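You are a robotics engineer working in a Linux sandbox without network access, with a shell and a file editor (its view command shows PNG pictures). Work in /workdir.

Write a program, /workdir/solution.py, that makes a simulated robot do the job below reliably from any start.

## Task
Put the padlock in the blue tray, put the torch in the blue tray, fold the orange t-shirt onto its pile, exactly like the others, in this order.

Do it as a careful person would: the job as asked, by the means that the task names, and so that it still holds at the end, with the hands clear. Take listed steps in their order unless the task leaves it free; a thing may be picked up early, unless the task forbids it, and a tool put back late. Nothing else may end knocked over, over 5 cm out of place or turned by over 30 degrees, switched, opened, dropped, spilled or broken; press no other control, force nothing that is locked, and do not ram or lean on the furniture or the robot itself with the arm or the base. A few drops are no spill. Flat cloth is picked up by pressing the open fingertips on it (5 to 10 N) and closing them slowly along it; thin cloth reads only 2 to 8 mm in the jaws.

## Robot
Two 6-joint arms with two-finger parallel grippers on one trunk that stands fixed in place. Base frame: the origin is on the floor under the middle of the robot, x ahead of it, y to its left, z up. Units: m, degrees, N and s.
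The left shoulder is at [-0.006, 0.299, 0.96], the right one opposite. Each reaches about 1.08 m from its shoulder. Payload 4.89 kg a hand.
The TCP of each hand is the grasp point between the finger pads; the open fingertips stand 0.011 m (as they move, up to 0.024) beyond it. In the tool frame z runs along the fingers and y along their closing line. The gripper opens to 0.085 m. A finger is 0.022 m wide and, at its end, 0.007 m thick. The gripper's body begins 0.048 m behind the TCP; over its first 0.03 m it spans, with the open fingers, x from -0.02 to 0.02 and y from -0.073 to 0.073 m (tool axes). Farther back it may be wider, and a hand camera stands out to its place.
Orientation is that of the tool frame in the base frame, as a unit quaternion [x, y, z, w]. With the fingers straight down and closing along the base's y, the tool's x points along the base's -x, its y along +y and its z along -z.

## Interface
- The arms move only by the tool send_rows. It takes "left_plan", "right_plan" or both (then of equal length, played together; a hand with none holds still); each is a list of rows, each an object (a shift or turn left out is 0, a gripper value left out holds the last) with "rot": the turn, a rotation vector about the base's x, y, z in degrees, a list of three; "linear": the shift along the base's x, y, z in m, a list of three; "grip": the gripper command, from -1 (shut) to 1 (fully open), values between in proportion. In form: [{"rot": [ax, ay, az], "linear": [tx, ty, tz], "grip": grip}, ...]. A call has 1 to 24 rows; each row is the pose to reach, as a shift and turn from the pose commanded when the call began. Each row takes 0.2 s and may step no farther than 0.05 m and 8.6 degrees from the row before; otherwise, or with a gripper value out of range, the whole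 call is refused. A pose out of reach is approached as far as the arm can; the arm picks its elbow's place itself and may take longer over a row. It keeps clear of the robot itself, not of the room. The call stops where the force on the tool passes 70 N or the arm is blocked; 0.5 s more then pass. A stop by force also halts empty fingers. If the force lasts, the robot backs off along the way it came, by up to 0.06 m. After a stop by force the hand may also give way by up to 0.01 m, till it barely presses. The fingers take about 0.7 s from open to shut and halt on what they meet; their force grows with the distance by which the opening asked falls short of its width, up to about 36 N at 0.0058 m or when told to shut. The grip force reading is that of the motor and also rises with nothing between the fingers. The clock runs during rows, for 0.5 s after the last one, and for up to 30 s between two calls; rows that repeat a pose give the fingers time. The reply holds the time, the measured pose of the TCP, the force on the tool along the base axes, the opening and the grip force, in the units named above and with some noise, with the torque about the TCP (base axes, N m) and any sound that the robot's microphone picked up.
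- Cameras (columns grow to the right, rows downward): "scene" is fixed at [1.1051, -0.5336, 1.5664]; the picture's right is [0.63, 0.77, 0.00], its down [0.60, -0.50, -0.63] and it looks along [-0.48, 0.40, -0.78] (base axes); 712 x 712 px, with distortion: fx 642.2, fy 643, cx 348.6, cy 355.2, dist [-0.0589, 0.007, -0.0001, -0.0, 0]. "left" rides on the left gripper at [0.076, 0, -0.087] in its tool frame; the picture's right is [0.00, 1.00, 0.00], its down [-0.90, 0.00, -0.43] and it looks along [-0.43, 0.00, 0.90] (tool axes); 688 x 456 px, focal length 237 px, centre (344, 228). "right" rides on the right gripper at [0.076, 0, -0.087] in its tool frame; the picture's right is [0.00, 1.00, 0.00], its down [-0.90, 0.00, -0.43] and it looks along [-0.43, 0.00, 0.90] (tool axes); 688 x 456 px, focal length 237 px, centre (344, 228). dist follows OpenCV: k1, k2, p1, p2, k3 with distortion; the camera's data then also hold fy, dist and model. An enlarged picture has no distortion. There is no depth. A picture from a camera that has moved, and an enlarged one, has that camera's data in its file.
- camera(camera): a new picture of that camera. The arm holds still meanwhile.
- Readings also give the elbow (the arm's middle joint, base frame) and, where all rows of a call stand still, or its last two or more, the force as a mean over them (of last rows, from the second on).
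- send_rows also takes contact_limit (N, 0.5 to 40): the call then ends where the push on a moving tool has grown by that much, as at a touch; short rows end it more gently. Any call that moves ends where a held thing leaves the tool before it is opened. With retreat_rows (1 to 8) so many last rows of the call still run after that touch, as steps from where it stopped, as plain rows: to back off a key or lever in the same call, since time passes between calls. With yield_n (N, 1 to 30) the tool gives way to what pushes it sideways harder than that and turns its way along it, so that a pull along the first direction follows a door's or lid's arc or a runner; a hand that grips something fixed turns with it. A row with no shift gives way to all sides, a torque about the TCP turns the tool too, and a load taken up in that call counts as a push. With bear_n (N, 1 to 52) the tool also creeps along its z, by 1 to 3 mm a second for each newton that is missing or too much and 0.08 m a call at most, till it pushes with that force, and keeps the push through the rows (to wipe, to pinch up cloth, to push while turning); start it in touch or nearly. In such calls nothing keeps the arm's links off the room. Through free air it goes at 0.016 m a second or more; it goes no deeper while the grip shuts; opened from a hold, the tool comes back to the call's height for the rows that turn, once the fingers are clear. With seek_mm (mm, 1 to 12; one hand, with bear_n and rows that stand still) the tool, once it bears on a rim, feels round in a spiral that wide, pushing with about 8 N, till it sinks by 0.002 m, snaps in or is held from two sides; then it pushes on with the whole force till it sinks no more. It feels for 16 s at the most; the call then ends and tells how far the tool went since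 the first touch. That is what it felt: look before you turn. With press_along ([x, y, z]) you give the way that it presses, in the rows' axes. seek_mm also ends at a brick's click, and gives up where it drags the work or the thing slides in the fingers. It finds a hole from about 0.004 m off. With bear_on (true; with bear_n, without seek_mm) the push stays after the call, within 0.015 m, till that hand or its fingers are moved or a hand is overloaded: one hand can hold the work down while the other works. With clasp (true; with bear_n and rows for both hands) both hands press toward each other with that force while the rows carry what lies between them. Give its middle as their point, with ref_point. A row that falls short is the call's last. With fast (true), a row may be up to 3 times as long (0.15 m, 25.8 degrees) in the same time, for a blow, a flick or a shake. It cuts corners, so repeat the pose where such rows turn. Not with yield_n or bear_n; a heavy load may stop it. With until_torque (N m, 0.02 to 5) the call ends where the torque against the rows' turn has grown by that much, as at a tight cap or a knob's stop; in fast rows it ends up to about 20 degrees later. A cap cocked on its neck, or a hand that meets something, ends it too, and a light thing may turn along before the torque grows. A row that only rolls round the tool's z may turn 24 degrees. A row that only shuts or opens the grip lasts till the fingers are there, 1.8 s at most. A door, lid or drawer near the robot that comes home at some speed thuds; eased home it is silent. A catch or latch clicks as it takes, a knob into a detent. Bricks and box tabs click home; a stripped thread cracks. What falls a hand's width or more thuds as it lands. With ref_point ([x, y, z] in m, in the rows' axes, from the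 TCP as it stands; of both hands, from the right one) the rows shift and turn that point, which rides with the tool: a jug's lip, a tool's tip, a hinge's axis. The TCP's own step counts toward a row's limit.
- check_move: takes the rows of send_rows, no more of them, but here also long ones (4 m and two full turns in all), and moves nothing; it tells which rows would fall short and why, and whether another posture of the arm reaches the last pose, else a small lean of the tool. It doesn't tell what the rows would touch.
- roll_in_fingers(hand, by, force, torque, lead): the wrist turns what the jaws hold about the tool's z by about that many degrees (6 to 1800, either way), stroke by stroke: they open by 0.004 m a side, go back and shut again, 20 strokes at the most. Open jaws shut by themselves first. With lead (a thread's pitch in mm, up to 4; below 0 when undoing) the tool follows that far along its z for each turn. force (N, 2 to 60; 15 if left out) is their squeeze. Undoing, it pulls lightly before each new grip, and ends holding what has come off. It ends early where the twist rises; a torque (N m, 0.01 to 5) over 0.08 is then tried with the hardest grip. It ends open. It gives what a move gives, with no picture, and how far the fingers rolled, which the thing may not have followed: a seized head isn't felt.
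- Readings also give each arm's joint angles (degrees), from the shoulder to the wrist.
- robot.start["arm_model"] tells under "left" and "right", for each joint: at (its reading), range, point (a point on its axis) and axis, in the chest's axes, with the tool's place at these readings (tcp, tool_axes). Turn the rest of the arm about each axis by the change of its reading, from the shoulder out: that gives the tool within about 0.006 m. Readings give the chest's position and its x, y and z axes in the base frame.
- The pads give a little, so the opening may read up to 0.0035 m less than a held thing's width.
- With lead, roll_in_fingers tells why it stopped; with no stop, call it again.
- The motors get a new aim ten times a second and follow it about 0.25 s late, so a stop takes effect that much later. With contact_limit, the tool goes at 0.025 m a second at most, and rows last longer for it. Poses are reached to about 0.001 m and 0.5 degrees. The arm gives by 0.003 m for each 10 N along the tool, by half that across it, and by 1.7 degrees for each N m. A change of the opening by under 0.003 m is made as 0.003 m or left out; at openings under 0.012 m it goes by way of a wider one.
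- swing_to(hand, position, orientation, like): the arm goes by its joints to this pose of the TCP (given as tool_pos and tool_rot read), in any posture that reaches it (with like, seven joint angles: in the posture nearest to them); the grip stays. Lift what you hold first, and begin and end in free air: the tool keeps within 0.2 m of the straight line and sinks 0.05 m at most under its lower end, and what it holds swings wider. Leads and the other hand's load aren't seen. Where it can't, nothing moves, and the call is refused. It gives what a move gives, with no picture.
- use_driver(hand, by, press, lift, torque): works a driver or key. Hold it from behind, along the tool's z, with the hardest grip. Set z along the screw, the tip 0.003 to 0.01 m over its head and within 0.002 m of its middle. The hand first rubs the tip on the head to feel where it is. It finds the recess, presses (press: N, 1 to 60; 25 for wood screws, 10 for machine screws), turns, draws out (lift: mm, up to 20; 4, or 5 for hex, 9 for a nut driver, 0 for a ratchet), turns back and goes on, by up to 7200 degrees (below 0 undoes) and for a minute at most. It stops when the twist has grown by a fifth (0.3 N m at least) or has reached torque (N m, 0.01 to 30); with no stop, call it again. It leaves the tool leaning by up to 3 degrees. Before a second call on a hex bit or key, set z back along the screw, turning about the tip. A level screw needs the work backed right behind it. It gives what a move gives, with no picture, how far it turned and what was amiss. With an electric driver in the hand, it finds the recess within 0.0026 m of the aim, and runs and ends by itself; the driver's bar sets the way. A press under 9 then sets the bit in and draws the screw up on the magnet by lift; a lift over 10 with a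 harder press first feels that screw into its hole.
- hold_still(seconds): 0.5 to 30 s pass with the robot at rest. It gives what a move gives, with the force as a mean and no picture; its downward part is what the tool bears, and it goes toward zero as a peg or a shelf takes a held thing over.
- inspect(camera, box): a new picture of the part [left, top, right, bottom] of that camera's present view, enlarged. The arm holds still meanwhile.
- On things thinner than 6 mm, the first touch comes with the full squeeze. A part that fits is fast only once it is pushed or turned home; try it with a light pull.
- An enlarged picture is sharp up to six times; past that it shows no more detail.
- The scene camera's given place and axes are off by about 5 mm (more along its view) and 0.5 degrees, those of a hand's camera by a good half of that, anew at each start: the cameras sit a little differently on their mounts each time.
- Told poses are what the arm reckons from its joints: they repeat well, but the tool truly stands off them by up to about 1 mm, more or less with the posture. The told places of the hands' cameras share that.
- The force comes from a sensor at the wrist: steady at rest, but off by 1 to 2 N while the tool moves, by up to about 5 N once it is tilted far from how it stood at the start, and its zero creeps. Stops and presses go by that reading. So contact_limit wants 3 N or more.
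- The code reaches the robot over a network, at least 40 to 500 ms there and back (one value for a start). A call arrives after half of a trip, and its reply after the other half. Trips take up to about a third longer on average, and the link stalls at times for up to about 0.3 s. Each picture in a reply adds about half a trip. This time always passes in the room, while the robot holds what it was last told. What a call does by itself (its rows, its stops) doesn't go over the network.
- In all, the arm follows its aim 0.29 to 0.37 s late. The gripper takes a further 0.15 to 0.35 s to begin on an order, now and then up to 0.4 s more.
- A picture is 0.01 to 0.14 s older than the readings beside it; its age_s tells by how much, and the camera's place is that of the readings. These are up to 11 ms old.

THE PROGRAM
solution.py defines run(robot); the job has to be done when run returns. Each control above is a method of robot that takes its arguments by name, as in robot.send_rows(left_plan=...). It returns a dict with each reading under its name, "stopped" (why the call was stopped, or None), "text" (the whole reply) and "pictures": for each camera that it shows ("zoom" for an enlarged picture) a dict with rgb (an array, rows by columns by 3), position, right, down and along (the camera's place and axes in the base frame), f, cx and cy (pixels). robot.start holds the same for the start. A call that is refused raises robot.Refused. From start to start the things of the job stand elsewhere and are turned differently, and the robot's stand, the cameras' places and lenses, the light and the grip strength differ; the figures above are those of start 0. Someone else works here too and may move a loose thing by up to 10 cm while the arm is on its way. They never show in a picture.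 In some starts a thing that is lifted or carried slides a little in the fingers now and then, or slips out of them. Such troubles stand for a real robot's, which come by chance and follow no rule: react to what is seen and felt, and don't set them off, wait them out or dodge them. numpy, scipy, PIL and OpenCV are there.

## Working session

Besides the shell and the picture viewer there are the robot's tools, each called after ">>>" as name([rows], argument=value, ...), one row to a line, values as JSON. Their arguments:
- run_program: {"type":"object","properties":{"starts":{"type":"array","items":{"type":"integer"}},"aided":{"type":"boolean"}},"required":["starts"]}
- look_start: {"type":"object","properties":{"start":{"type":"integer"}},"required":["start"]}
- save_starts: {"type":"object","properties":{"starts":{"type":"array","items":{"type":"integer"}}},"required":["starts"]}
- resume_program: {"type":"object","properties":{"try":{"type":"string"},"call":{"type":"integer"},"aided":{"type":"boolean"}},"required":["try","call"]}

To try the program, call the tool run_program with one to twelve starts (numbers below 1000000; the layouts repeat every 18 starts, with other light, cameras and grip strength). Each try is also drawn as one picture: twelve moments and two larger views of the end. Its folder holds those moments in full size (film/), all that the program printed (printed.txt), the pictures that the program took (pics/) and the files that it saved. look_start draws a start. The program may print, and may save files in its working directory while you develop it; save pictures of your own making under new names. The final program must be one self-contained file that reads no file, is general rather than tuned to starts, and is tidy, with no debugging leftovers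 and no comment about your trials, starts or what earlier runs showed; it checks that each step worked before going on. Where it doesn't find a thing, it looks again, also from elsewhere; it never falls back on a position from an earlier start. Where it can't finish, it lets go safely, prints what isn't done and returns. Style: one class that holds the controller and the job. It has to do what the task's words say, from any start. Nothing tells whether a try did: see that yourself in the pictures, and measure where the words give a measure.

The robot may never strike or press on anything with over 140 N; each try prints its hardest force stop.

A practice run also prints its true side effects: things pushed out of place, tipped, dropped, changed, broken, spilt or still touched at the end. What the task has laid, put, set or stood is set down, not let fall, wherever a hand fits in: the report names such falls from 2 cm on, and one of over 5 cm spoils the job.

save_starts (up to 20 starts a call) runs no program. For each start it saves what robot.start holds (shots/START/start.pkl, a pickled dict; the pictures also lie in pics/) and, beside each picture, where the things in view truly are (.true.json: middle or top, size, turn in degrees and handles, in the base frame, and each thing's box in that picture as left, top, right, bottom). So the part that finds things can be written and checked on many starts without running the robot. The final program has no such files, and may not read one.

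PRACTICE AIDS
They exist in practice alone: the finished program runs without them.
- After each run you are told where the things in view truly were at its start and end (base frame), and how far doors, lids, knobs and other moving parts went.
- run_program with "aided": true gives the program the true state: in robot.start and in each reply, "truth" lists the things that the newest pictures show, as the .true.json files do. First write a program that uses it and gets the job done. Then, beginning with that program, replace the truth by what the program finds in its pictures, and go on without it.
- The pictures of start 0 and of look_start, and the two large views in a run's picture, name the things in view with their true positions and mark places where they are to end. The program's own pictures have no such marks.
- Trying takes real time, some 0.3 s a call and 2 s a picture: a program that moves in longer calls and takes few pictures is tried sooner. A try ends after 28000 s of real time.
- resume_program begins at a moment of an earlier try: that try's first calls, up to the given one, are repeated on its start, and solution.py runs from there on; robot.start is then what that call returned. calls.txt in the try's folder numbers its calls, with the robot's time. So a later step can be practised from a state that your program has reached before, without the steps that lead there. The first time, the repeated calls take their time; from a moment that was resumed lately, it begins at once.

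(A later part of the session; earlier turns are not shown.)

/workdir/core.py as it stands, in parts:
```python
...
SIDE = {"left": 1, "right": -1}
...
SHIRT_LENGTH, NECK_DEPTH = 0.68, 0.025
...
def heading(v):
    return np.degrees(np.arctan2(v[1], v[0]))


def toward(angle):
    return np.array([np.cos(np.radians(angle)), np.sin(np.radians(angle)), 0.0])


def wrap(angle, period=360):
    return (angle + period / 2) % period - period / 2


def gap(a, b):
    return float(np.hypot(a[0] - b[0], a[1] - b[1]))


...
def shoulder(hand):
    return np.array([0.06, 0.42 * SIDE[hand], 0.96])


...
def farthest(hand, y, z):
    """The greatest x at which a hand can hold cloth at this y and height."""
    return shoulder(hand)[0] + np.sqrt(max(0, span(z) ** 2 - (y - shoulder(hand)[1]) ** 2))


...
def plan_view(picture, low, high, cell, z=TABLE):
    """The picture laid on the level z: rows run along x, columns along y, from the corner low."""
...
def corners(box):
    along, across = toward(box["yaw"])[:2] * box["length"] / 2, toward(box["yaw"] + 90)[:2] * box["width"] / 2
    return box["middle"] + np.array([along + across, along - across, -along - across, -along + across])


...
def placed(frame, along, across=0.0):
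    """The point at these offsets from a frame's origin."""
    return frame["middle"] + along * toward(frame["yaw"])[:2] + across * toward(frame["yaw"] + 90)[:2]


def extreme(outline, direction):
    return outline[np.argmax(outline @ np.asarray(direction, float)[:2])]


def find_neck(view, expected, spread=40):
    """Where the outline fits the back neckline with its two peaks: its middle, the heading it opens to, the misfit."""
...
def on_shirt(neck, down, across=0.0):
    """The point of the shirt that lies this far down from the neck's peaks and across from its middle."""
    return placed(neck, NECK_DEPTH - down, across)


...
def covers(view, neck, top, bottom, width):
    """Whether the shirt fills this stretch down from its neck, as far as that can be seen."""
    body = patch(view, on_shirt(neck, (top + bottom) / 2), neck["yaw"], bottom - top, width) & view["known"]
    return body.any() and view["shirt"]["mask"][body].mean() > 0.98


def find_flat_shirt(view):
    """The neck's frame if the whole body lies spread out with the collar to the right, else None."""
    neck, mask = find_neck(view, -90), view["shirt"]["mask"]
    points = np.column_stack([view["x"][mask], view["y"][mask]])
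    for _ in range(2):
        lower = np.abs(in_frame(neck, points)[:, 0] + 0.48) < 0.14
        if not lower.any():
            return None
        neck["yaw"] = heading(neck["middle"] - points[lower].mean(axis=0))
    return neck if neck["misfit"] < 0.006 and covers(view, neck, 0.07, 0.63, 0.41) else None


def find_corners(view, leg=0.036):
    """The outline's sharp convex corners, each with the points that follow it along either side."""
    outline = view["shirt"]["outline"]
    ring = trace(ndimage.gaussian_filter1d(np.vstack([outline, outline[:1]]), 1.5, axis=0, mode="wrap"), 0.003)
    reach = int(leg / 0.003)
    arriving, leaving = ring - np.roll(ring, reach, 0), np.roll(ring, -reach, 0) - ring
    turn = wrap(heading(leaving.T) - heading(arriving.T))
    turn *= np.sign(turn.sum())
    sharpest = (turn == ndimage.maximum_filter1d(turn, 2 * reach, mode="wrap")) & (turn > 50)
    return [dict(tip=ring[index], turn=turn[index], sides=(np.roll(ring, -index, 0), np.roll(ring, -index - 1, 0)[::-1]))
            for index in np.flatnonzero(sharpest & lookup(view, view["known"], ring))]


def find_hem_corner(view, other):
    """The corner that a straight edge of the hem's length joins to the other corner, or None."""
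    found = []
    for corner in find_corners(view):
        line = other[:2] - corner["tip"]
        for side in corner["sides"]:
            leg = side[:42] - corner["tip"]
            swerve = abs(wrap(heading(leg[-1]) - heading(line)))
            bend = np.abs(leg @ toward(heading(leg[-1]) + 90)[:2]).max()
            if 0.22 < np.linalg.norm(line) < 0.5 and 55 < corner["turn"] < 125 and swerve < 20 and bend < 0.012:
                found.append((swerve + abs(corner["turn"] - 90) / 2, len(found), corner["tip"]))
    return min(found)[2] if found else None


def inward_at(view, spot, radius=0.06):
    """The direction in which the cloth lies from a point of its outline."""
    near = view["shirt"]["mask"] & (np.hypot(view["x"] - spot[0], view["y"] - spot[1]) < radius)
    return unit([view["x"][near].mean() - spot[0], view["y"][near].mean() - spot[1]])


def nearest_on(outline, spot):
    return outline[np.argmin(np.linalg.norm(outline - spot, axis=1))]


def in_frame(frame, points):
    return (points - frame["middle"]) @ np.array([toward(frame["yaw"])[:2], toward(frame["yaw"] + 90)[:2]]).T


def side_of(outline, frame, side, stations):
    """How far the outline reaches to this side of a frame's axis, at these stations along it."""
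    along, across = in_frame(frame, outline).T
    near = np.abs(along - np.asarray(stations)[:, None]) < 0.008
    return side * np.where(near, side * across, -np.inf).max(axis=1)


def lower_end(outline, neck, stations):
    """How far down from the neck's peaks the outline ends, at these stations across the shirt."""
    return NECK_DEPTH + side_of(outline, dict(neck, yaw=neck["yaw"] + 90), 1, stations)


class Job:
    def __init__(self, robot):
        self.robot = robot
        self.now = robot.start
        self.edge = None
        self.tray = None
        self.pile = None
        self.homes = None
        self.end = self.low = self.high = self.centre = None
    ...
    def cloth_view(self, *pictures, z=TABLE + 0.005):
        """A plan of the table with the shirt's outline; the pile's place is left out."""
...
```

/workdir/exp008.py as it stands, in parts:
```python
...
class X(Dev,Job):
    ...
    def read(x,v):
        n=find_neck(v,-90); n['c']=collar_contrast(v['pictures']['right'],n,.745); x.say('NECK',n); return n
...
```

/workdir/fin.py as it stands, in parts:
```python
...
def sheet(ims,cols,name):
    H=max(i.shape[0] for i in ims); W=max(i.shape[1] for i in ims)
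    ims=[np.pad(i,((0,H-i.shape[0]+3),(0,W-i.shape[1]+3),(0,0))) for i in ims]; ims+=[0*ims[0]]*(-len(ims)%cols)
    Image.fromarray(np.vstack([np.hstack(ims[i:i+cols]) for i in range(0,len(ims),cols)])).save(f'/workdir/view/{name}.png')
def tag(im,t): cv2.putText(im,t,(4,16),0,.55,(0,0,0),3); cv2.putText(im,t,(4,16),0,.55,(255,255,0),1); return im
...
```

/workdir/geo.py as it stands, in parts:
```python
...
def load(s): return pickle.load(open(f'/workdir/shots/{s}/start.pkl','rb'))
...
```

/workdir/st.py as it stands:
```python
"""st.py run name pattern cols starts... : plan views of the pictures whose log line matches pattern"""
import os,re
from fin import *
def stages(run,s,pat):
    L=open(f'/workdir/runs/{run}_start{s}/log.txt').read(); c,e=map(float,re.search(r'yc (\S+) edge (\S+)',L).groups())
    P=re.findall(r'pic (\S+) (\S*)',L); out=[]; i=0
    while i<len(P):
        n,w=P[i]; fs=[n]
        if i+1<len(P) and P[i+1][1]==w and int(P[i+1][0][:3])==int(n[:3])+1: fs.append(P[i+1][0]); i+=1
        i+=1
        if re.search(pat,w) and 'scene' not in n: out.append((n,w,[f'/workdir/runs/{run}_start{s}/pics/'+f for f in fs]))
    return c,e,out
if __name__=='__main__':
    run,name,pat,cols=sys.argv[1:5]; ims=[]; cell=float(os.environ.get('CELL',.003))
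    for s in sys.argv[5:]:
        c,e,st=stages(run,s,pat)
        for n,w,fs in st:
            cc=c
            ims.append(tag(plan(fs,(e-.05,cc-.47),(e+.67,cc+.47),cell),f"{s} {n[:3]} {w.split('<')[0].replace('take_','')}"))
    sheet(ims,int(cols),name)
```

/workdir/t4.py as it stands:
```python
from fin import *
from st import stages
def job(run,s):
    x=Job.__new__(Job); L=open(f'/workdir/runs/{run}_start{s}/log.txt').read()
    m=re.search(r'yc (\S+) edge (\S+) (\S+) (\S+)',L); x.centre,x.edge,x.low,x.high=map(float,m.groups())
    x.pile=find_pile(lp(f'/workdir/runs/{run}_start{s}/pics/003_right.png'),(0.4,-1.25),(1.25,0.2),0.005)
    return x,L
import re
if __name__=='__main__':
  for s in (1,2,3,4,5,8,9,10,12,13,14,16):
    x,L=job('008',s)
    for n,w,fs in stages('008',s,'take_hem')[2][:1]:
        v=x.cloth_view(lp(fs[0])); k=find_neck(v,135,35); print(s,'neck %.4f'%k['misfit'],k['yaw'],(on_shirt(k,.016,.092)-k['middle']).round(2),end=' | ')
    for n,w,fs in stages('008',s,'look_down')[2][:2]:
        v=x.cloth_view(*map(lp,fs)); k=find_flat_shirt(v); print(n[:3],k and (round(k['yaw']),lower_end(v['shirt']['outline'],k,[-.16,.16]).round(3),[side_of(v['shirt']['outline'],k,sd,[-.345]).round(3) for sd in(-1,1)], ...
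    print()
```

View /workdir/view/sd.png

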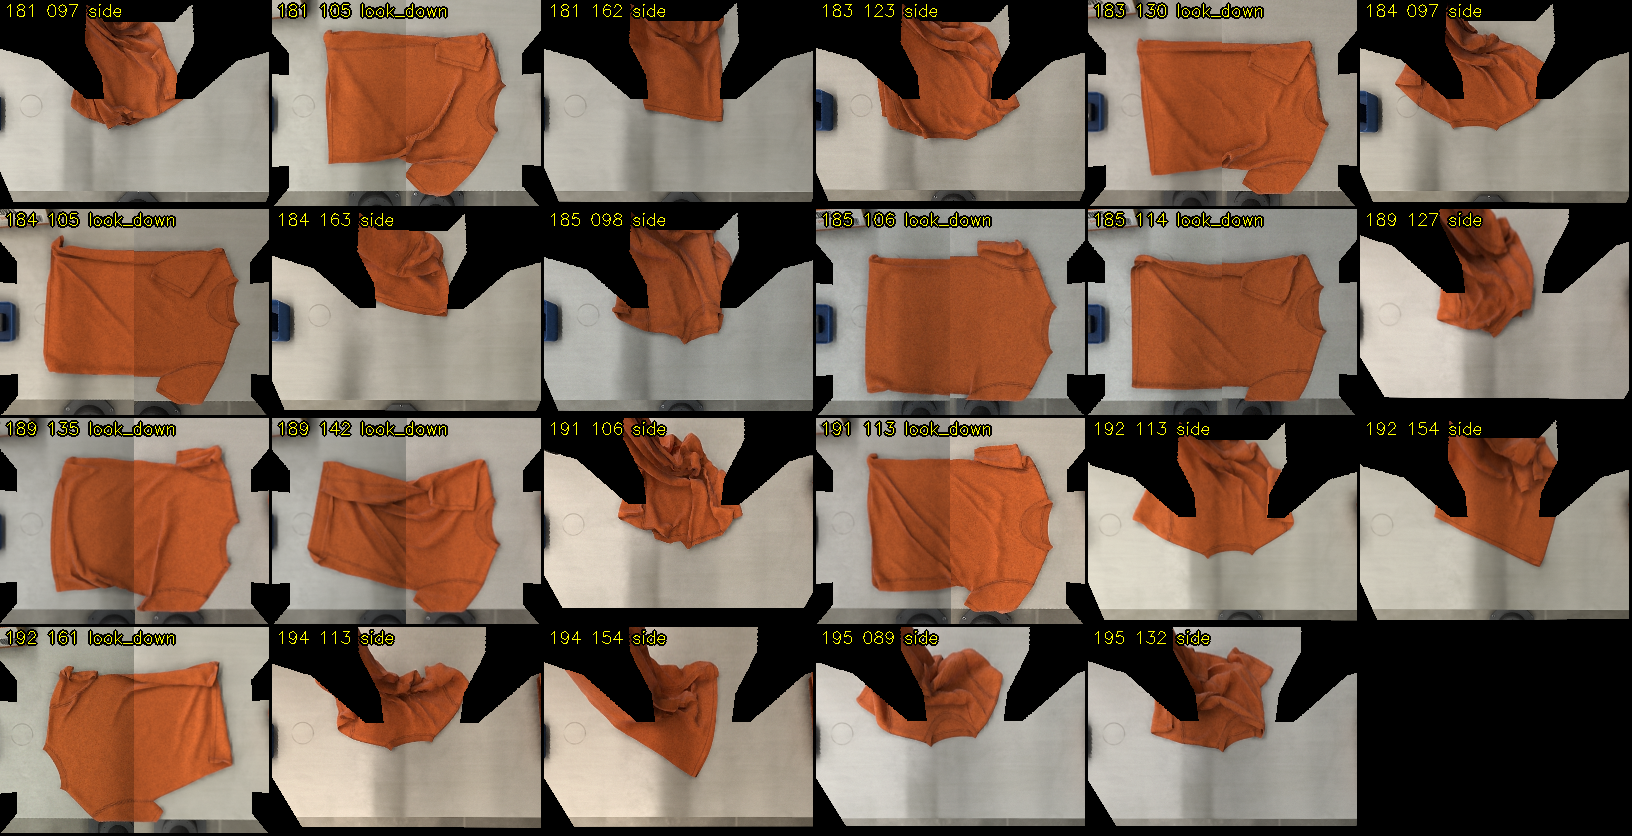

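```bash
cd /workdir; cat fz.py; python3 fz.py 012 fz 3 185 191 183; ls runs/012_start185; grep -n "HALF\|LAID" runs/012_start{185,191,183}/log.txt | cut -c1-260; grep -n "pic" runs/012_start185/log.txt | tail -22 | cut -c1-330
```

```text
"""fz.py run name cols starts: half-fold view and final close view"""
from fin import *
import re
ims=[]; run=sys.argv[1]
for s in sys.argv[4:]:
    L=open(f'runs/{run}_start{s}/log.txt').read(); d=f'runs/{run}_start{s}/pics/'
    for n in re.findall(r'pic (\S+) measure_half',L):
        m=lp(d+n)['position'][:2]; ims.append(tag(plan([d+n],m-(.42,.3),m+(.42,.3),.0017),f'{s} {n}'))
    for k in [m.end() for m in re.finditer('LAID',L)]:
        n=re.findall(r'pic (\S+_right.png)',L[k:])[0]; p=lp(d+n); m=np.array(eval(re.search(r'array\((\[.*?\])',L[k:]).group(1)))
        v=plan_view(p,m-(.25,.22),m+(.25,.22),.001,.78); ims.append(tag(np.ascontiguousarray(v['rgb'][::-1,::-1]),f'{s} {n}'))
sheet(ims,int(sys.argv[3]),sys.argv[2])
calls.txt
film
film.png
log.txt
pics
printed.txt
solution.py
runs/012_start185/log.txt:102:HALF {'middle': array([ 0.70927063, -0.0645    ]), 'yaw': np.float64(-92.3873241463784), 'contrast': 0.022998854517936707} 0.36048966708647445 True
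runs/012_start185/log.txt:122:LAID {'middle': array([ 0.6275, -0.3625]), 'yaw': 1.0, 'length': 0.35, 'width': 0.28}
runs/012_start191/log.txt:103:HALF {'middle': array([0.80651507, 0.02325   ]), 'yaw': np.float64(-93.79414016120855), 'contrast': 0.020678112283349037} 0.3406297478094199 True
runs/012_start191/log.txt:121:LAID {'middle': array([ 0.735 , -0.2675]), 'yaw': 7.0, 'length': 0.35, 'width': 0.28}
runs/012_start183/log.txt:120:HALF {'middle': array([ 0.68034353, -0.07075   ]), 'yaw': np.float64(-88.8915995034671), 'contrast': 0.018416890874505043} 0.3575406085381422 True
55:   pic 066_right.png look_at_pile<move_pile<make_room [[0.628, -0.257, 0.742], [0.765, -0.235, 0.741], [0.716, -0.353, 0.743], [0.679, -0.201, 0.741]] [0.906, -0.213, 0.749] 0.13
58:   pic 068_right.png take_hold<spread<fold_onto_pile [[0.628, -0.257, 0.742], [0.765, -0.235, 0.741], [0.716, -0.353, 0.743], [0.679, -0.201, 0.741]] [0.906, -0.213, 0.749] 0.13
62:   pic 074_left.png take_lowest<spread<fold_onto_pile [[0.655, -0.188, 0.742], [0.688, -0.259, 0.784], [0.631, -0.081, 0.741], [0.513, -0.081, 0.741]] [0.556, 0.026, 0.756] 0.21
66:   pic 080_right.png take_lowest<spread<fold_onto_pile [[0.662, -0.03, 0.742], [0.532, 0.017, 0.743], [0.653, 0.21, 0.917], [0.647, 0.194, 0.916]] [0.713, 0.28, 1.193] 0.18
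73:   pic 088_left.png take_next<take_hem<spread [[0.94, -0.346, 0.797], [0.645, -0.244, 0.742], [0.658, 0.317, 0.746], [0.726, 0.142, 0.756]] [0.962, 0.316, 0.764] 0.58
81:   pic 098_right.png take_side<spread<fold_onto_pile [[1.024, -0.123, 0.755], [1.001, 0.183, 1.039], [0.758, 0.183, 0.772], [0.876, -0.13, 0.749]] [0.673, -0.09, 0.742] 0.4
88:   pic 106_left.png look_down<spread<fold_onto_pile [[0.494, 0.279, 0.742], [0.943, 0.255, 0.742], [0.979, -0.24, 0.77], [0.43, -0.177, 0.654]] [0.693, -0.343, 0.742] 0.88
89:   pic 107_right.png look_down<spread<fold_onto_pile [[0.494, 0.279, 0.742], [0.943, 0.255, 0.742], [0.979, -0.24, 0.77], [0.43, -0.177, 0.654]] [0.693, -0.343, 0.742] 0.88
94:   pic 114_left.png look_down<spread<fold_onto_pile [[0.925, 0.299, 0.753], [0.519, 0.315, 0.755], [0.43, -0.229, 0.689], [0.794, -0.22, 0.754]] [0.761, -0.337, 0.742] 0.85
95:   pic 115_right.png look_down<spread<fold_onto_pile [[0.925, 0.299, 0.753], [0.519, 0.315, 0.755], [0.43, -0.229, 0.689], [0.794, -0.22, 0.754]] [0.761, -0.337, 0.742] 0.85
101:   pic 122_right.png measure_half<fold_onto_pile<cloth [[0.91, 0.015, 0.741], [0.563, -0.009, 0.743], [0.469, 0.077, 0.741], [0.847, 0.032, 0.757]] [0.714, -0.065, 0.743] 0.43
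104:   pic 125_right.png look_at_pile<fold_onto_pile<cloth [[0.91, 0.015, 0.741], [0.563, -0.009, 0.743], [0.469, 0.077, 0.741], [0.847, 0.032, 0.757]] [0.714, -0.065, 0.743] 0.43
111:   pic 132_right.png look_at_pile<move_pile<fold_onto_pile [[0.91, 0.015, 0.741], [0.563, -0.009, 0.743], [0.469, 0.077, 0.741], [0.847, 0.032, 0.757]] [0.714, -0.065, 0.743] 0.43
116:   pic 137_scene.png note_hang<lay_on_pile<fold_onto_pile [[0.734, -0.416, 0.9], [0.745, -0.425, 1.285], [0.661, -0.438, 1.124], [0.641, -0.359, 0.817]] [0.788, -0.425, 1.153] 0.09
121:   pic 143_right.png look_at_pile<fold_onto_pile<cloth [[0.74, -0.345, 0.781], [0.742, -0.5, 0.791], [0.683, -0.342, 0.799], [0.64, -0.378, 0.78]] [0.794, -0.365, 0.783] 0.28
123:   pic 144_scene.png cloth [[0.74, -0.345, 0.781], [0.742, -0.5, 0.791], [0.683, -0.342, 0.799], [0.64, -0.378, 0.78]] [0.794, -0.365, 0.783] 0.28
125:   pic 146_right.png cloth [[0.74, -0.345, 0.781], [0.742, -0.5, 0.791], [0.683, -0.342, 0.799], [0.64, -0.378, 0.78]] [0.794, -0.365, 0.783] 0.28
131:   pic 152_right.png look_at_pile<move_pile<put_back [[0.833, -0.353, 0.781], [0.851, -0.507, 0.791], [0.776, -0.356, 0.799], [0.737, -0.396, 0.78]] [0.888, -0.368, 0.783] 0.28
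136:   pic 158_right.png look_at_pile<move_pile<put_back [[0.87, -0.448, 0.781], [0.883, -0.603, 0.791], [0.813, -0.449, 0.799], [0.773, -0.487, 0.78]] [0.925, -0.465, 0.783] 0.29
141:   pic 164_right.png look_at_pile<move_pile<put_back [[0.888, -0.519, 0.781], [0.88, -0.674, 0.79], [0.832, -0.512, 0.799], [0.786, -0.545, 0.78]] [0.941, -0.542, 0.783] 0.29
144:   pic 167_left.png look_closely<move_tray<put_back [[0.888, -0.519, 0.781], [0.88, -0.674, 0.79], [0.832, -0.512, 0.799], [0.786, -0.545, 0.78]] [0.941, -0.542, 0.783] 0.29
152:   pic 176_left.png look_closely<move_tray<put_back [[0.888, -0.519, 0.781], [0.88, -0.674, 0.79], [0.832, -0.512, 0.799], [0.786, -0.545, 0.78]] [0.941, -0.542, 0.783] 0.29
```

View /workdir/view/fz.png

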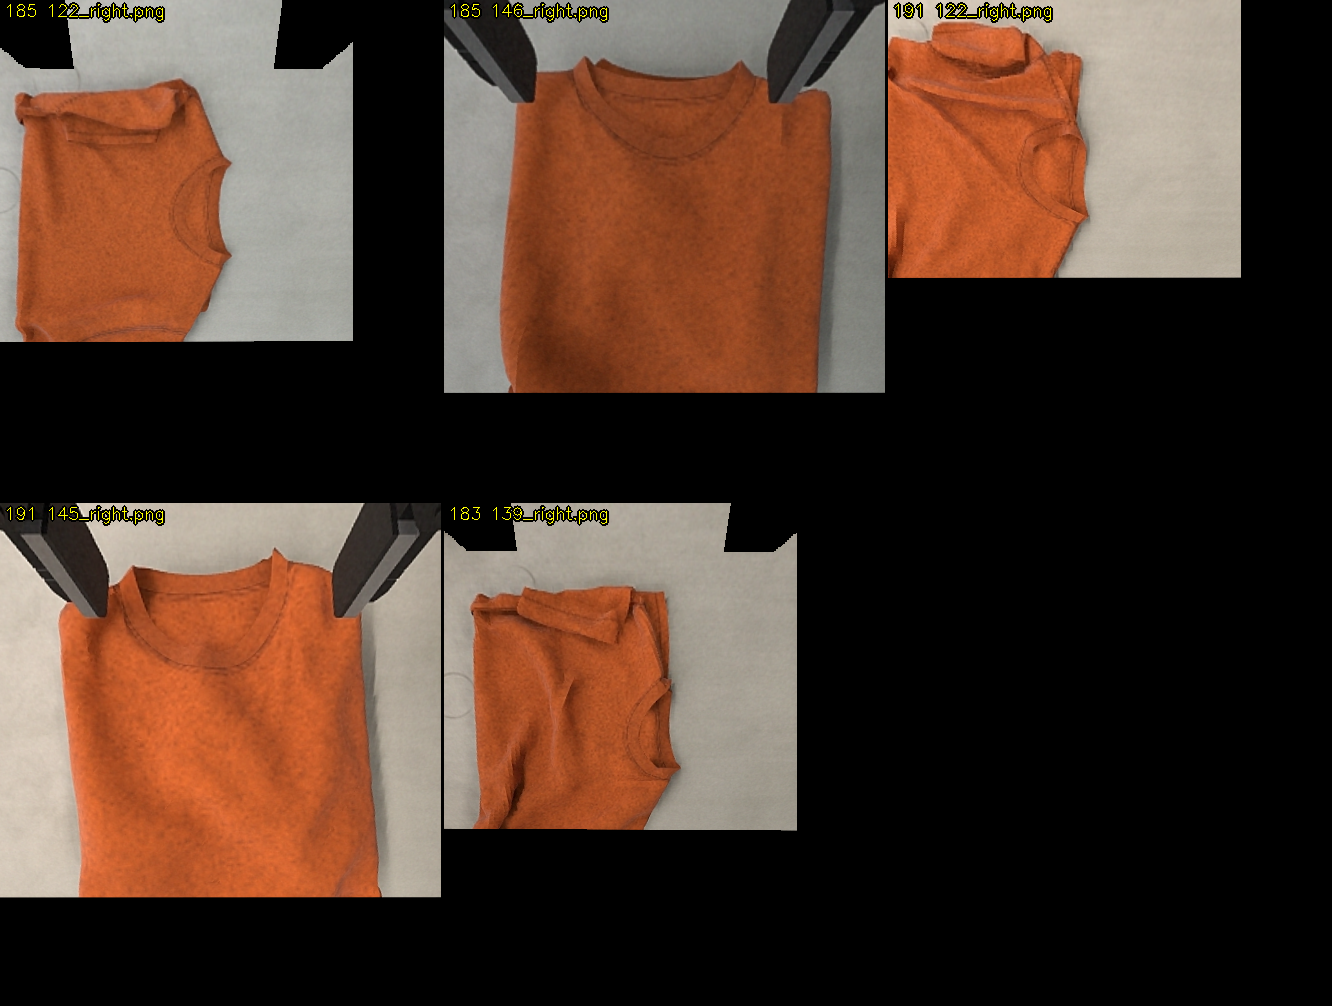

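```bash
cd /workdir; ls runs/012_start185/film; cat > /tmp/e.py <<'E'
import sys; sys.path.insert(0,'/workdir')
from fin import *
ims=[]
for s,ns,m in ((185,('143_right','164_right','144_scene'),((.6275,-.3625),(.78,-.54),(.6275,-.3625))),(191,None,None)):
    import re
    L=open(f'runs/012_start{s}/log.txt').read(); k=L.index('lay_on_pile')
    P=re.findall(r'pic (\S+) (look_at_pile|cloth).*\[(\S+), (\S+), \S+\] \S+\n',L[k:])
    print(P)
    for n,w,x,y in [P[0],P[1],P[-1]]:
        p=lp(f'runs/012_start{s}/pics/'+n); m=np.array([float(x)-.165,float(y)])
        v=plan_view(p,m-(.25,.22),m+(.25,.22),.001,.775); ims.append(tag(np.ascontiguousarray(v['rgb'][::-1,::-1]),f'{s} {n}'))
sheet(ims,3,'e')
E
python3 /tmp/e.py
```

```text
00_0s.png
01_16s.png
02_40s.png
03_58s.png
04_75s.png
05_101s.png
06_125s.png
07_156s.png
08_185s.png
09_217s.png
10_244s.png
11_280s.png
[('143_right.png', 'look_at_pile', '0.794', '-0.365'), ('144_scene.png', 'cloth', '0.794', '-0.365'), ('146_right.png', 'cloth', '0.794', '-0.365'), ('152_right.png', 'look_at_pile', '0.888', '-0.368'), ('158_right.png', 'look_at_pile', '0.925', '-0.465'), ('164_right.png', 'look_at_pile', '0.941', '-0.542')]
[('142_right.png', 'look_at_pile', '0.916', '-0.251'), ('143_scene.png', 'cloth', '0.916', '-0.251'), ('145_right.png', 'cloth', '0.916', '-0.251'), ('151_right.png', 'look_at_pile', '0.996', '-0.336'), ('157_right.png', 'look_at_pile', '1.068', '-0.42')]
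```

View /workdir/view/e.png

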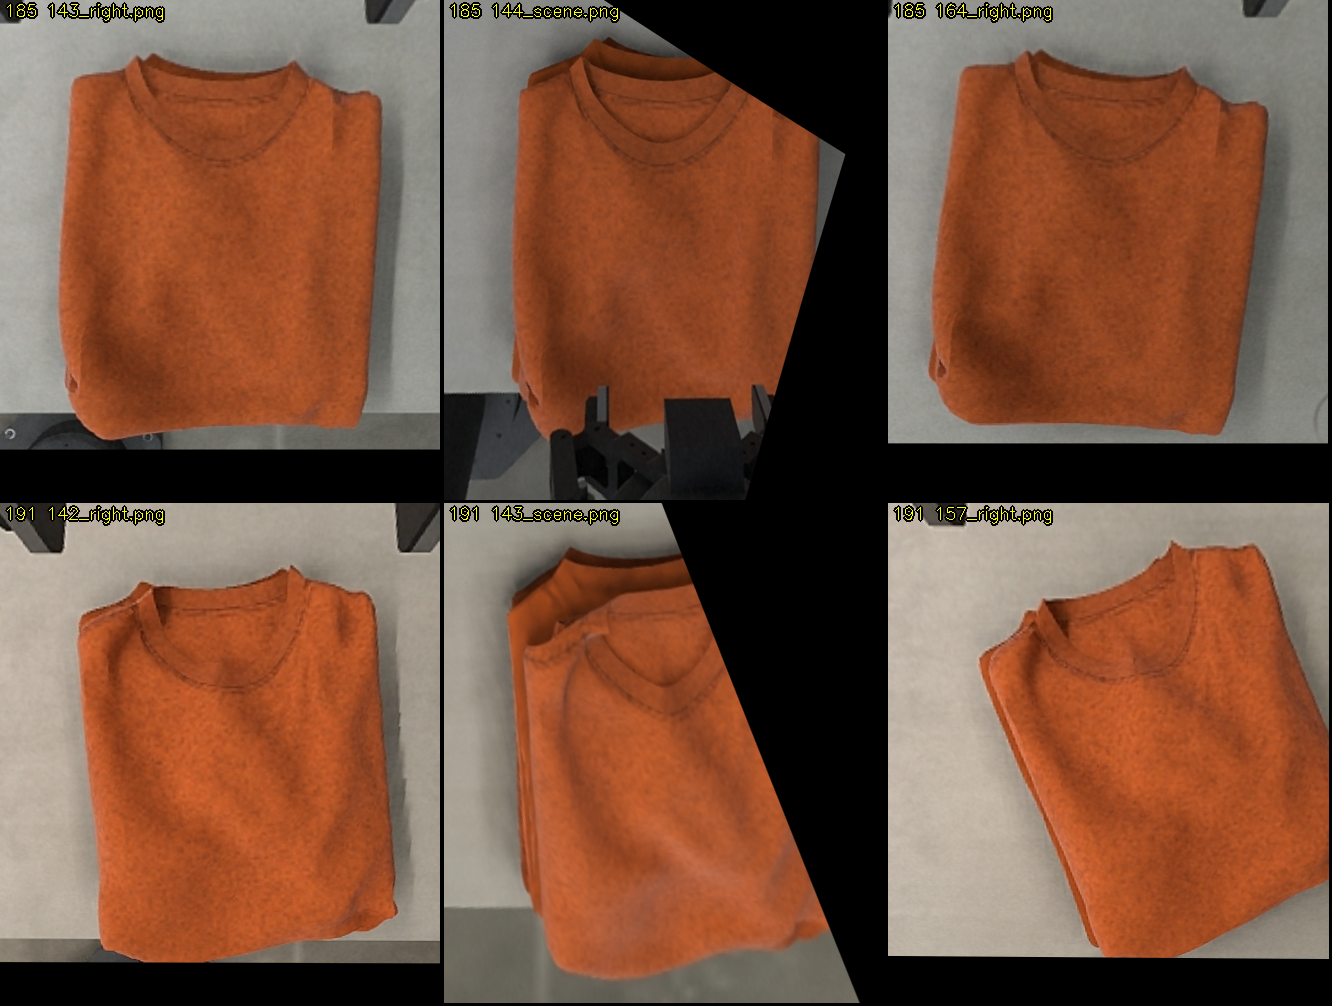

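```bash
cd /workdir; cat fake.py; cat > /tmp/h.py <<'E'
import sys; sys.path.insert(0,'/workdir')
from t4 import *
import glob,json
for n in range(18):
    f=glob.glob(f'/workdir/shots/{n}/**/*scene*.true.json',recursive=True)
    T=json.load(open(f[0])); T=T if isinstance(T,list) else T.get('things',T)
    d={t['name']:t for t in T}
    if n==0: print(d)
    s=d['orange t-shirt']; m=s.get('middle') or s.get('top'); print(n,m,s.get('size'),round(gap(m,shoulder('left')),2),round(gap(m,shoulder('right')),2))
E
python3 /tmp/h.py; grep -h "^yc" runs/012_start184/log.txt
```

```text
"""kinematic dry run of motion plans: no physics"""
import sys; sys.path.insert(0,'/workdir')
from core import *
class Fake:
    def __init__(s):
        s.p={'left':np.array([.5,.55,1.2]),'right':np.array([.5,-.55,1.2])}; s.R={h:turned(0,10) for h in HANDS}; s.w={h:OPEN for h in HANDS}; s.t=0; s.warn=[]; s.start=s.state(); s.minclear=9
    def state(s):
        o={'stopped':None,'text':'','time_s':s.t}
        for h in HANDS: o.update({h+'_tool_pos':s.p[h].tolist(),h+'_tool_rot':s.R[h].as_quat().tolist(),h+'_gripper_width':max(s.w[h],.003),h+'_contact_force':[0,0,0]})
        return o
    def send_rows(s,**k):
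        base={h:(s.p[h],s.R[h]) for h in HANDS}; n=max(len(k.get(h+'_plan',[])) for h in HANDS); assert n<=24
        import traceback
        who=[f.name for f in traceback.extract_stack() if f.name not in('<module>','send','play','move','send_rows','travel','haul','haul_pair','pinch','guide')][-1]
        for i in range(n):
            for h in HANDS:
                if h+'_plan' not in k: continue
                r=k[h+'_plan'][i]; p=base[h][0]+r['linear']; R=Rot.from_rotvec(r['rot'],degrees=True)*base[h][1]; m=3 if k.get('fast') else 1
                assert np.linalg.norm(p-s.p[h])<=.05*m+1e-6 and np.degrees((R*s.R[h].inv()).magnitude())<=8.6*m,'step'
                s.p[h],s.R[h]=p,R
                if 'grip' in r: s.w[h]=(r['grip']+1)/2*OPEN
                if not reachable(h,p,R,2): s.warn.append((who,h,p.round(2).tolist(),None if joints(h,p,R) is None else joints(h,p,R).round().tolist()))
            c=clearance(s.p,s.R)
            if c<0.03: s.warn.append((who,'clear',round(c,3),s.p['left'].round(2).tolist(),s.p['right'].round(2).tolist()))
        s.t+=n*.2+.9
        return s.state()
def chain(h,p,R):
    q=joints(h,p,R)
    if q is None: return None
    side=SIDE[h]; sw=np.radians(-side*q[0]); o=np.array([np.cos(sw),np.sin(sw),0]); sd=np.array([-o[1],o[0],0]); l,e=np.radians(q[1:3])
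    sh=shoulder(h); el=sh+.425*(o*np.sin(l)+UP*np.cos(l)); w1=el+.392*(o*np.sin(l+e)+UP*np.cos(l+e)); a=R.apply(UP); w=p-.242*a
    w2=w1-side*.134*sd
    return [(sh-side*.137*sd,el-side*.137*sd,.06),(el-side*.137*sd,el,.06),(el,w1,.05),(w1,w2,.05),(w2,w,.05),(w,p-.06*a,.05),(p-.06*a,p+.02*a,.03),(p+R.apply([.076,0,-.087]),p+R.apply([.03,0,-.1]),.03)]
def clearance(P,R):
    A,B=chain('left',P['left'],R['left']),chain('right',P['right'],R['right'])
    if A is None or B is None: return 9
    t=np.linspace(0,1,8)[:,None]
    pa=np.vstack([a+(b-a)*t for a,b,r in A]); ra=np.repeat([r for *_,r in A],8); pb=np.vstack([a+(b-a)*t for a,b,r in B]); rb=np.repeat([r for *_,r in B],8)
    return (np.linalg.norm(pa[:,None]-pb[None],axis=2)-ra[:,None]-rb[None]).min()
LAY={3:(.45,.25,(.76,-.61),-10),5:(.45,.25,(.78,-.52),-5),7:(.5,.2,(.79,-.74),15),0:(.6,0.,(.84,-.91),10),1:(.5,.3,(.76,-.56),20),10:(.45,.3,(.78,-.46),-10),13:(.45,.15,(.78,-.68),-5),14:(.6,.4,(.95,-.4),5),15:(.6,.4,(.83,-.55),5),16:(.6,.5,(.92,-.39),-5),2:(.5,.2,(.75,-.74),15),4:(.55,.15,(.88,-.72),20),6:(.55,.15,(.83,-.78),-5),9:(.55,.4,(.82,-.4),15),8:(.45,.15,(.68,-.68),-5),17:(.55,.5,(.86,-.31),5),12:(.45,.45,(.73,-.52),20)}
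def setup(x,no):
    e,ty,pm,py=LAY[no]; x.edge=e; x.tray=dict(middle=np.array([e+.27,ty]),yaw=90.,length=.17,width=.13); x.pile=dict(middle=np.array(pm),yaw=float(py),length=.35,width=.28); x.end=ty+.345
{'padlock': {'name': 'padlock', 'centre': [0.725, -0.042, 0.749], 'size': [0.042, 0.069, 0.019], 'yaw': -107.0, 'tilt': 0, 'foot_top_z': [0.74, 0.759], 'box': [418, 362, 453, 400]}, 'blue tray inside': {'name': 'blue tray inside', 'top': [0.87, 0.0, 0.744], 'size': [0.16, 0.12], 'yaw': -90.0}, 'torch': {'name': 'torch', 'centre': [0.843, -0.181, 0.754], 'size': [0.042, 0.062, 0.028], 'yaw': -125.0, 'tilt': 0, 'foot_top_z': [0.74, 0.768], 'box': [408, 462, 444, 509]}, 'orange t-shirt': {'name': 'orange t-shirt', 'centre': [0.901, -0.423, 0.781], 'corners': [[1.036, -0.464, 0.742], [0.952, -0.314, 0.751], [0.779, -0.343, 0.752], [0.856, -0.527, 0.769]], 'top_z': 0.881, 'own_corners': [[0.783, -0.343, 0.742], [0.907, -0.405, 0.741], [0.797, -0.472, 0.743], [0.857, -0.328, 0.741]], 'lies_open': 0.13, 'neck': [1.033, -0.471, 0.749], 'box': [216, 519, 411, 726]}}
yc -0.09950004577636717 edge 0.5475000000000001 -0.5945000457763673 0.3104999542236328
yc -0.09950004577636717 edge 0.5475000000000001 -0.5945000457763673 0.3104999542236328Traceback (most recent call last):
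  File "/tmp/h.py", line 9, in <module>
    s=d['orange t-shirt']; m=s.get('middle') or s.get('top'); print(n,m,s.get('size'),round(gap(m,shoulder('left')),2),round(gap(m,shoulder('right')),2))
                                                                                            ~~~^^^^^^^^^^^^^^^^^^^^
  File "/workdir/core.py", line 55, in gap
    return float(np.hypot(a[0] - b[0], a[1] - b[1]))
                          ~^^^
TypeError: 'NoneType' object is not subscriptable
```

```bash
cd /workdir; sed -i "s/m=s.get('middle') or s.get('top')/m=s['centre']/; s/s.get('size')/s['neck']/; /if n==0/d" /tmp/h.py; python3 /tmp/h.py; cat > /tmp/k.py <<'E'
import sys; sys.path.insert(0,'/workdir')
from t4 import *
x,L=job('012',184); x.pile=dict(x.pile,middle=x.pile['middle']+(0,-.15))
n,w,fs=stages('012',184,'look_down<spread')[2][0]
v=x.cloth_view(*map(lp,fs)); k=find_flat_shirt(v); print(k); o=v['shirt']['outline']
print([side_of(o,k,sd,[-.345]) for sd in(-1,1)], lower_end(o,k,[-.16,.16]))
end=min(max(0.7 * (x.edge - 0.6), x.low + 0.07), x.high - 0.41); print(end,{hand: min(farthest(hand, end - 0.03, 1.13), farthest(hand, end + 0.36, TABLE + 0.02)) for hand in HANDS})
E
python3 /tmp/k.py; grep -n -B3 -A2 "far side" runs/012_start184/log.txt | cut -c1-250
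```

```text
0 [0.901, -0.423, 0.781] [1.033, -0.471, 0.749] 1.19 0.84
1 [0.8, -0.106, 0.781] [0.927, -0.166, 0.749] 0.91 0.8
2 [0.809, -0.181, 0.781] [0.942, -0.224, 0.749] 0.96 0.79
3 [0.678, -0.18, 0.781] [0.818, -0.188, 0.749] 0.86 0.66
4 [0.863, -0.338, 0.781] [0.999, -0.371, 0.749] 1.1 0.81
5 [0.771, -0.252, 0.781] [0.906, -0.213, 0.749] 0.98 0.73
6 [0.823, -0.354, 0.781] [0.959, -0.39, 0.749] 1.09 0.77
7 [0.807, -0.305, 0.781] [0.942, -0.341, 0.749] 1.04 0.76
8 [0.686, -0.25, 0.781] [0.826, -0.242, 0.749] 0.92 0.65
9 [0.876, -0.068, 0.781] [1.011, -0.028, 0.749] 0.95 0.89
10 [0.771, -0.096, 0.781] [0.899, -0.153, 0.749] 0.88 0.78
11 [0.884, -0.112, 0.781] [1.01, -0.174, 0.749] 0.98 0.88
12 [0.695, 0.035, 0.781] [0.826, -0.017, 0.749] 0.74 0.78
13 [0.791, -0.339, 0.781] [0.924, -0.386, 0.749] 1.05 0.74
14 [0.916, -0.107, 0.781] [1.045, -0.162, 0.749] 1.01 0.91
15 [0.923, -0.108, 0.781] [1.062, -0.127, 0.749] 1.01 0.92
16 [0.881, 0.082, 0.781] [1.018, 0.113, 0.749] 0.89 0.96
17 [0.901, 0.072, 0.781] [1.034, 0.027, 0.749] 0.91 0.97
{'middle': array([ 0.889     , -0.44050005]), 'yaw': np.float64(-86.50359157637035), 'misfit': 0.0014546497192108434}
[array([-0.2362936]), array([0.20033614])] [0.68926733 0.6477511 ]
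-0.09950004577636717 {'left': np.float64(0.9260685305977643), 'right': np.float64(0.8346255949177215)}
87-[ 1639] t=145.1 let_go<look_down<spread n=14 | l [0.798, 0.154, 1.124] F[-0.4, 0.3, 0.1] w85.0 | r [0.798, -0.352, 1.124] F[0.2, -0.8, 0.4] w85.0
88-   pic 105_left.png look_down<spread<fold_onto_pile [[1.102, 0.156, 0.758], [0.654, 0.177, 0.743], [0.534, -0.33, 0.728], [0.926, -0.312, 0.753]] [0.896, -0.449, 0.742] 0.84
89-   pic 106_right.png look_down<spread<fold_onto_pile [[1.102, 0.156, 0.758], [0.654, 0.177, 0.743], [0.534, -0.33, 0.728], [0.926, -0.312, 0.753]] [0.896, -0.449, 0.742] 0.84
90:SETBACK the shirt's far side is out of reach
91-   pic 107_scene.png cloth [[1.102, 0.156, 0.758], [0.654, 0.177, 0.743], [0.534, -0.33, 0.728], [0.926, -0.312, 0.753]] [0.896, -0.449, 0.742] 0.84
92-[ 1648] t=148.3 let_go<put_down<cloth n=10 | l [0.5, 0.549, 1.199] F[1.1, 1.6, -0.6] w85.0
```

```bash
cd /workdir; grep -n -B6 -A2 "pinch missed" runs/012_start183/log.txt | cut -c1-250; grep -n "take_fold_line" runs/012_start{185,191}/log.txt | cut -c1-250; ls runs/012_start183/pics | tail -22 | tr '\n' ' '
```

```text
124-[ 2326] t=222.0 slide_pile<move_pile<fold_onto_pile n=6 | r [0.767, -0.68, 0.786] F[-0.1, 0.3, 10.7] w85.8
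125-[ 2337] t=225.9 slide_pile<move_pile<fold_onto_pile n=16 | r [0.657, -0.373, 0.785] F[0.6, -5.9, 9.0] w86.1
126-[ 2342] t=227.2 slide_pile<move_pile<fold_onto_pile n=2 | r [0.655, -0.37, 0.881] F[-0.5, 0.7, -0.9] w85.1
127-[ 2344] t=228.7 look_at_pile<move_pile<fold_onto_pile n=4 | r [0.72, -0.37, 1.103] F[-0.8, -0.3, -0.2] w85.1
128-   pic 148_right.png look_at_pile<move_pile<fold_onto_pile [[0.872, -0.034, 0.742], [0.516, 0.044, 0.742], [0.443, 0.08, 0.738], [0.854, 0.028, 0.758]] [0.705, -0.058, 0.742] 0.42
129-[ 2442] t=233.8 pinch<take_fold_line<fold_onto_pile n=14 | l [0.522, 0.248, 0.769] F[-1.5, 0.3, 10.2] w7.0 | r [0.528, -0.034, 0.766] F[0.4, 0.1, 0.2] w0.0
130:SETBACK a pinch missed the shirt
131-   pic 150_scene.png cloth [[0.869, -0.034, 0.742], [0.515, 0.044, 0.742], [0.443, 0.081, 0.736], [0.851, 0.028, 0.758]] [0.692, -0.053, 0.743] 0.42
132-[ 2546] t=237.4 let_go<put_down<cloth n=11 | r [0.5, -0.55, 1.2] F[0.3, 0.3, -0.7] w85.1
runs/012_start185/log.txt:112:[ 2486] t=209.9 pinch<take_fold_line<fold_onto_pile n=14 | l [0.571, 0.259, 0.768] F[0.2, 0.1, 6.6] w5.6 | r [0.561, -0.011, 0.77] F[1.3, -0.6, 9.8] w6.8
runs/012_start191/log.txt:112:[ 2671] t=239.7 pinch<take_fold_line<fold_onto_pile n=14 | l [0.674, 0.327, 0.77] F[-1.1, 0.1, 10.5] w4.6 | r [0.657, 0.064, 0.769] F[0.3, 0.1, 7.1] w4.6
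131_right.json 131_right.png 139_right.json 139_right.png 141_right.json 141_right.png 148_right.json 148_right.png 150_scene.json 150_scene.png 156_right.json 156_right.png 162_right.json 162_right.png 165_right.json 165_right.png 169_left.json 169_left.png 174_right.json 174_right.png 181_left.json 181_left.png 
```

```bash
cd /workdir; cp core.py core_012.py; cat > /tmp/p1.py <<'E'
import re
s=open('/workdir/core.py').read()
def cut(a,b,new):
    global s
    i=s.index(a); j=s.index(b,i); s=s[:i]+new+s[j:]
def rep(a,b):
    global s
    assert s.count(a)==1,(a,s.count(a)); s=s.replace(a,b)
cut('def find_flat_shirt','def find_corners','''def find_flat_shirt(view, slack):
    """The neck's frame if the body lies spread out, collar to the right, and wrinkles take no more than slack of it."""
    neck, mask = find_neck(view, -90), view["shirt"]["mask"]
    points = np.column_stack([view["x"][mask], view["y"][mask]])
    for _ in range(2):
        lower = np.abs(in_frame(neck, points)[:, 0] + 0.48) < 0.14
        if not lower.any():
            return None
        neck["yaw"] = heading(neck["middle"] - points[lower].mean(axis=0))
    tops, bottoms = ends_of(view["shirt"]["outline"], neck, (-0.15, 0.15))
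    whole = (bottoms - tops).min() > SHIRT_LENGTH - shoulder_drop(0.15) - slack
    return neck if whole and neck["misfit"] < 0.006 and covers(view, neck, 0.07, 0.63, 0.41) else None


''')
cut('def find_hem_corner','def inward_at','''def find_hem_corner(view, ends):
    """A free corner of the hem, and which of the ends its straight edge runs to; (None, None) if there is none."""
    found, all_corners = [(np.inf, None, None)], find_corners(view)
    for corner in all_corners:
        name = min(ends, key=lambda end: gap(ends[end], corner["tip"]))
        line = ends[name] - corner["tip"]
        on_cuff = any(gap(side[index], other["tip"]) < 0.002 and gap(corner["tip"], other["tip"]) > 0.0028 * index
                      for other in all_corners for side in corner["sides"] for index in range(30, min(62, len(side))))
        if on_cuff or not (0.26 < np.linalg.norm(line) < 0.54 and 55 < corner["turn"] < 125):
            continue
        for side in corner["sides"]:
            leg = side[:66] - corner["tip"]
            swerve = abs(wrap(heading(leg[-1]) - heading(line)))
            if swerve < 20 and np.abs(leg @ toward(heading(leg[-1]) + 90)[:2]).max() < 0.015:
                found.append((swerve + abs(corner["turn"] - 90) / 2, corner["tip"], name))
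    return min(found, key=lambda entry: entry[0])[1:]


def near_side(outline, neck):
    """The hem's corner and the sleeve's tip on that side of the shirt which is nearer to the robot, each or None."""
    side = -np.sign(toward(neck["yaw"] + 90)[0])
    outward, upward = side * toward(neck["yaw"] + 90), toward(neck["yaw"])
    found = []
    for down, across, direction in ((0.64, 0.2, outward - upward), (0.14, 0.3, outward + 0.6 * upward)):
        near = np.linalg.norm(outline - on_shirt(neck, down, side * across), axis=1) < 0.18
        found.append(extreme(outline[near], direction) if near.any() else None)
    return found


''')
cut('def nearest_on','def in_frame','')
cut('def lower_end','class Job','''def ends_of(outline, neck, stations):
    """How far down from the neck's peaks the outline begins and ends, at these stations across the shirt."""
    return [NECK_DEPTH + side_of(outline, dict(neck, yaw=neck["yaw"] + 90), side, stations) for side in (-1, 1)]


def shoulder_drop(across):
    """How far down from the neck's peaks the shoulder lies at this distance from the middle."""
    return np.interp(np.abs(across), (0.089, 0.208), (0.016, 0.058))


''')
open('/workdir/core.py','w').write(s)
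E
python3 /tmp/p1.py; cat > t5.py <<'E'
"""classifier test on saved lays: t5.py name pattern run starts..."""
from t4 import *
def show(x,v,label):
    o=v['shirt']['outline']; o=o[o[:,0]>x.edge+.025]
    ends={h:extreme(o,(1,sd)) for h,sd in SIDE.items()}
    c,j=find_hem_corner(v,ends); k=find_neck(v,0,180)
    im=v['rgb'].copy(); im[~v['seen']]//=3
    P=lambda p:tuple(np.rint((p-v['low'])/v['cell'])[::-1].astype(int).tolist())
    for e in ends.values(): cv2.circle(im,P(e),5,(0,0,0),2)
    if c is not None: cv2.circle(im,P(c),9,(0,255,0) if j=='left' else (255,0,255),3)
    if k['misfit']<.0046:
        cv2.line(im,P(k['middle']),P(placed(k,.05)),(0,255,255),3)
        for p in near_side(o,k):
            if p is not None: cv2.circle(im,P(p),5,(0,80,255),-1)
    m=P(np.array([x.edge,x.centre])); im=im[:270,max(0,m[0]-190):m[0]+190][::-1,::-1]
    return tag(cv2.resize(np.ascontiguousarray(im),None,fx=.7,fy=.7,interpolation=cv2.INTER_AREA),f"{label} {k['misfit']*1e4:.0f} {wrap(k['yaw']):.0f}")
if __name__=='__main__':
    name,pat,run=sys.argv[1:4]; ims=[]
    for s in sys.argv[4:]:
        x,L=job(run,s); x.pile=dict(x.pile,middle=x.pile['middle']-(0,corners(x.pile)[:,1].max()-x.low))
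        for n,w,fs in stages(run,s,pat)[2]:
            ims.append(show(x,x.cloth_view(*map(lp,fs)),f'{s} {n[:3]}'))
    sheet(ims,6,name)
E
python3 t5.py c1 take_next 012 180 181 183 184 185 188 189 191 192 194 195 197
```

```text
(no output)
```

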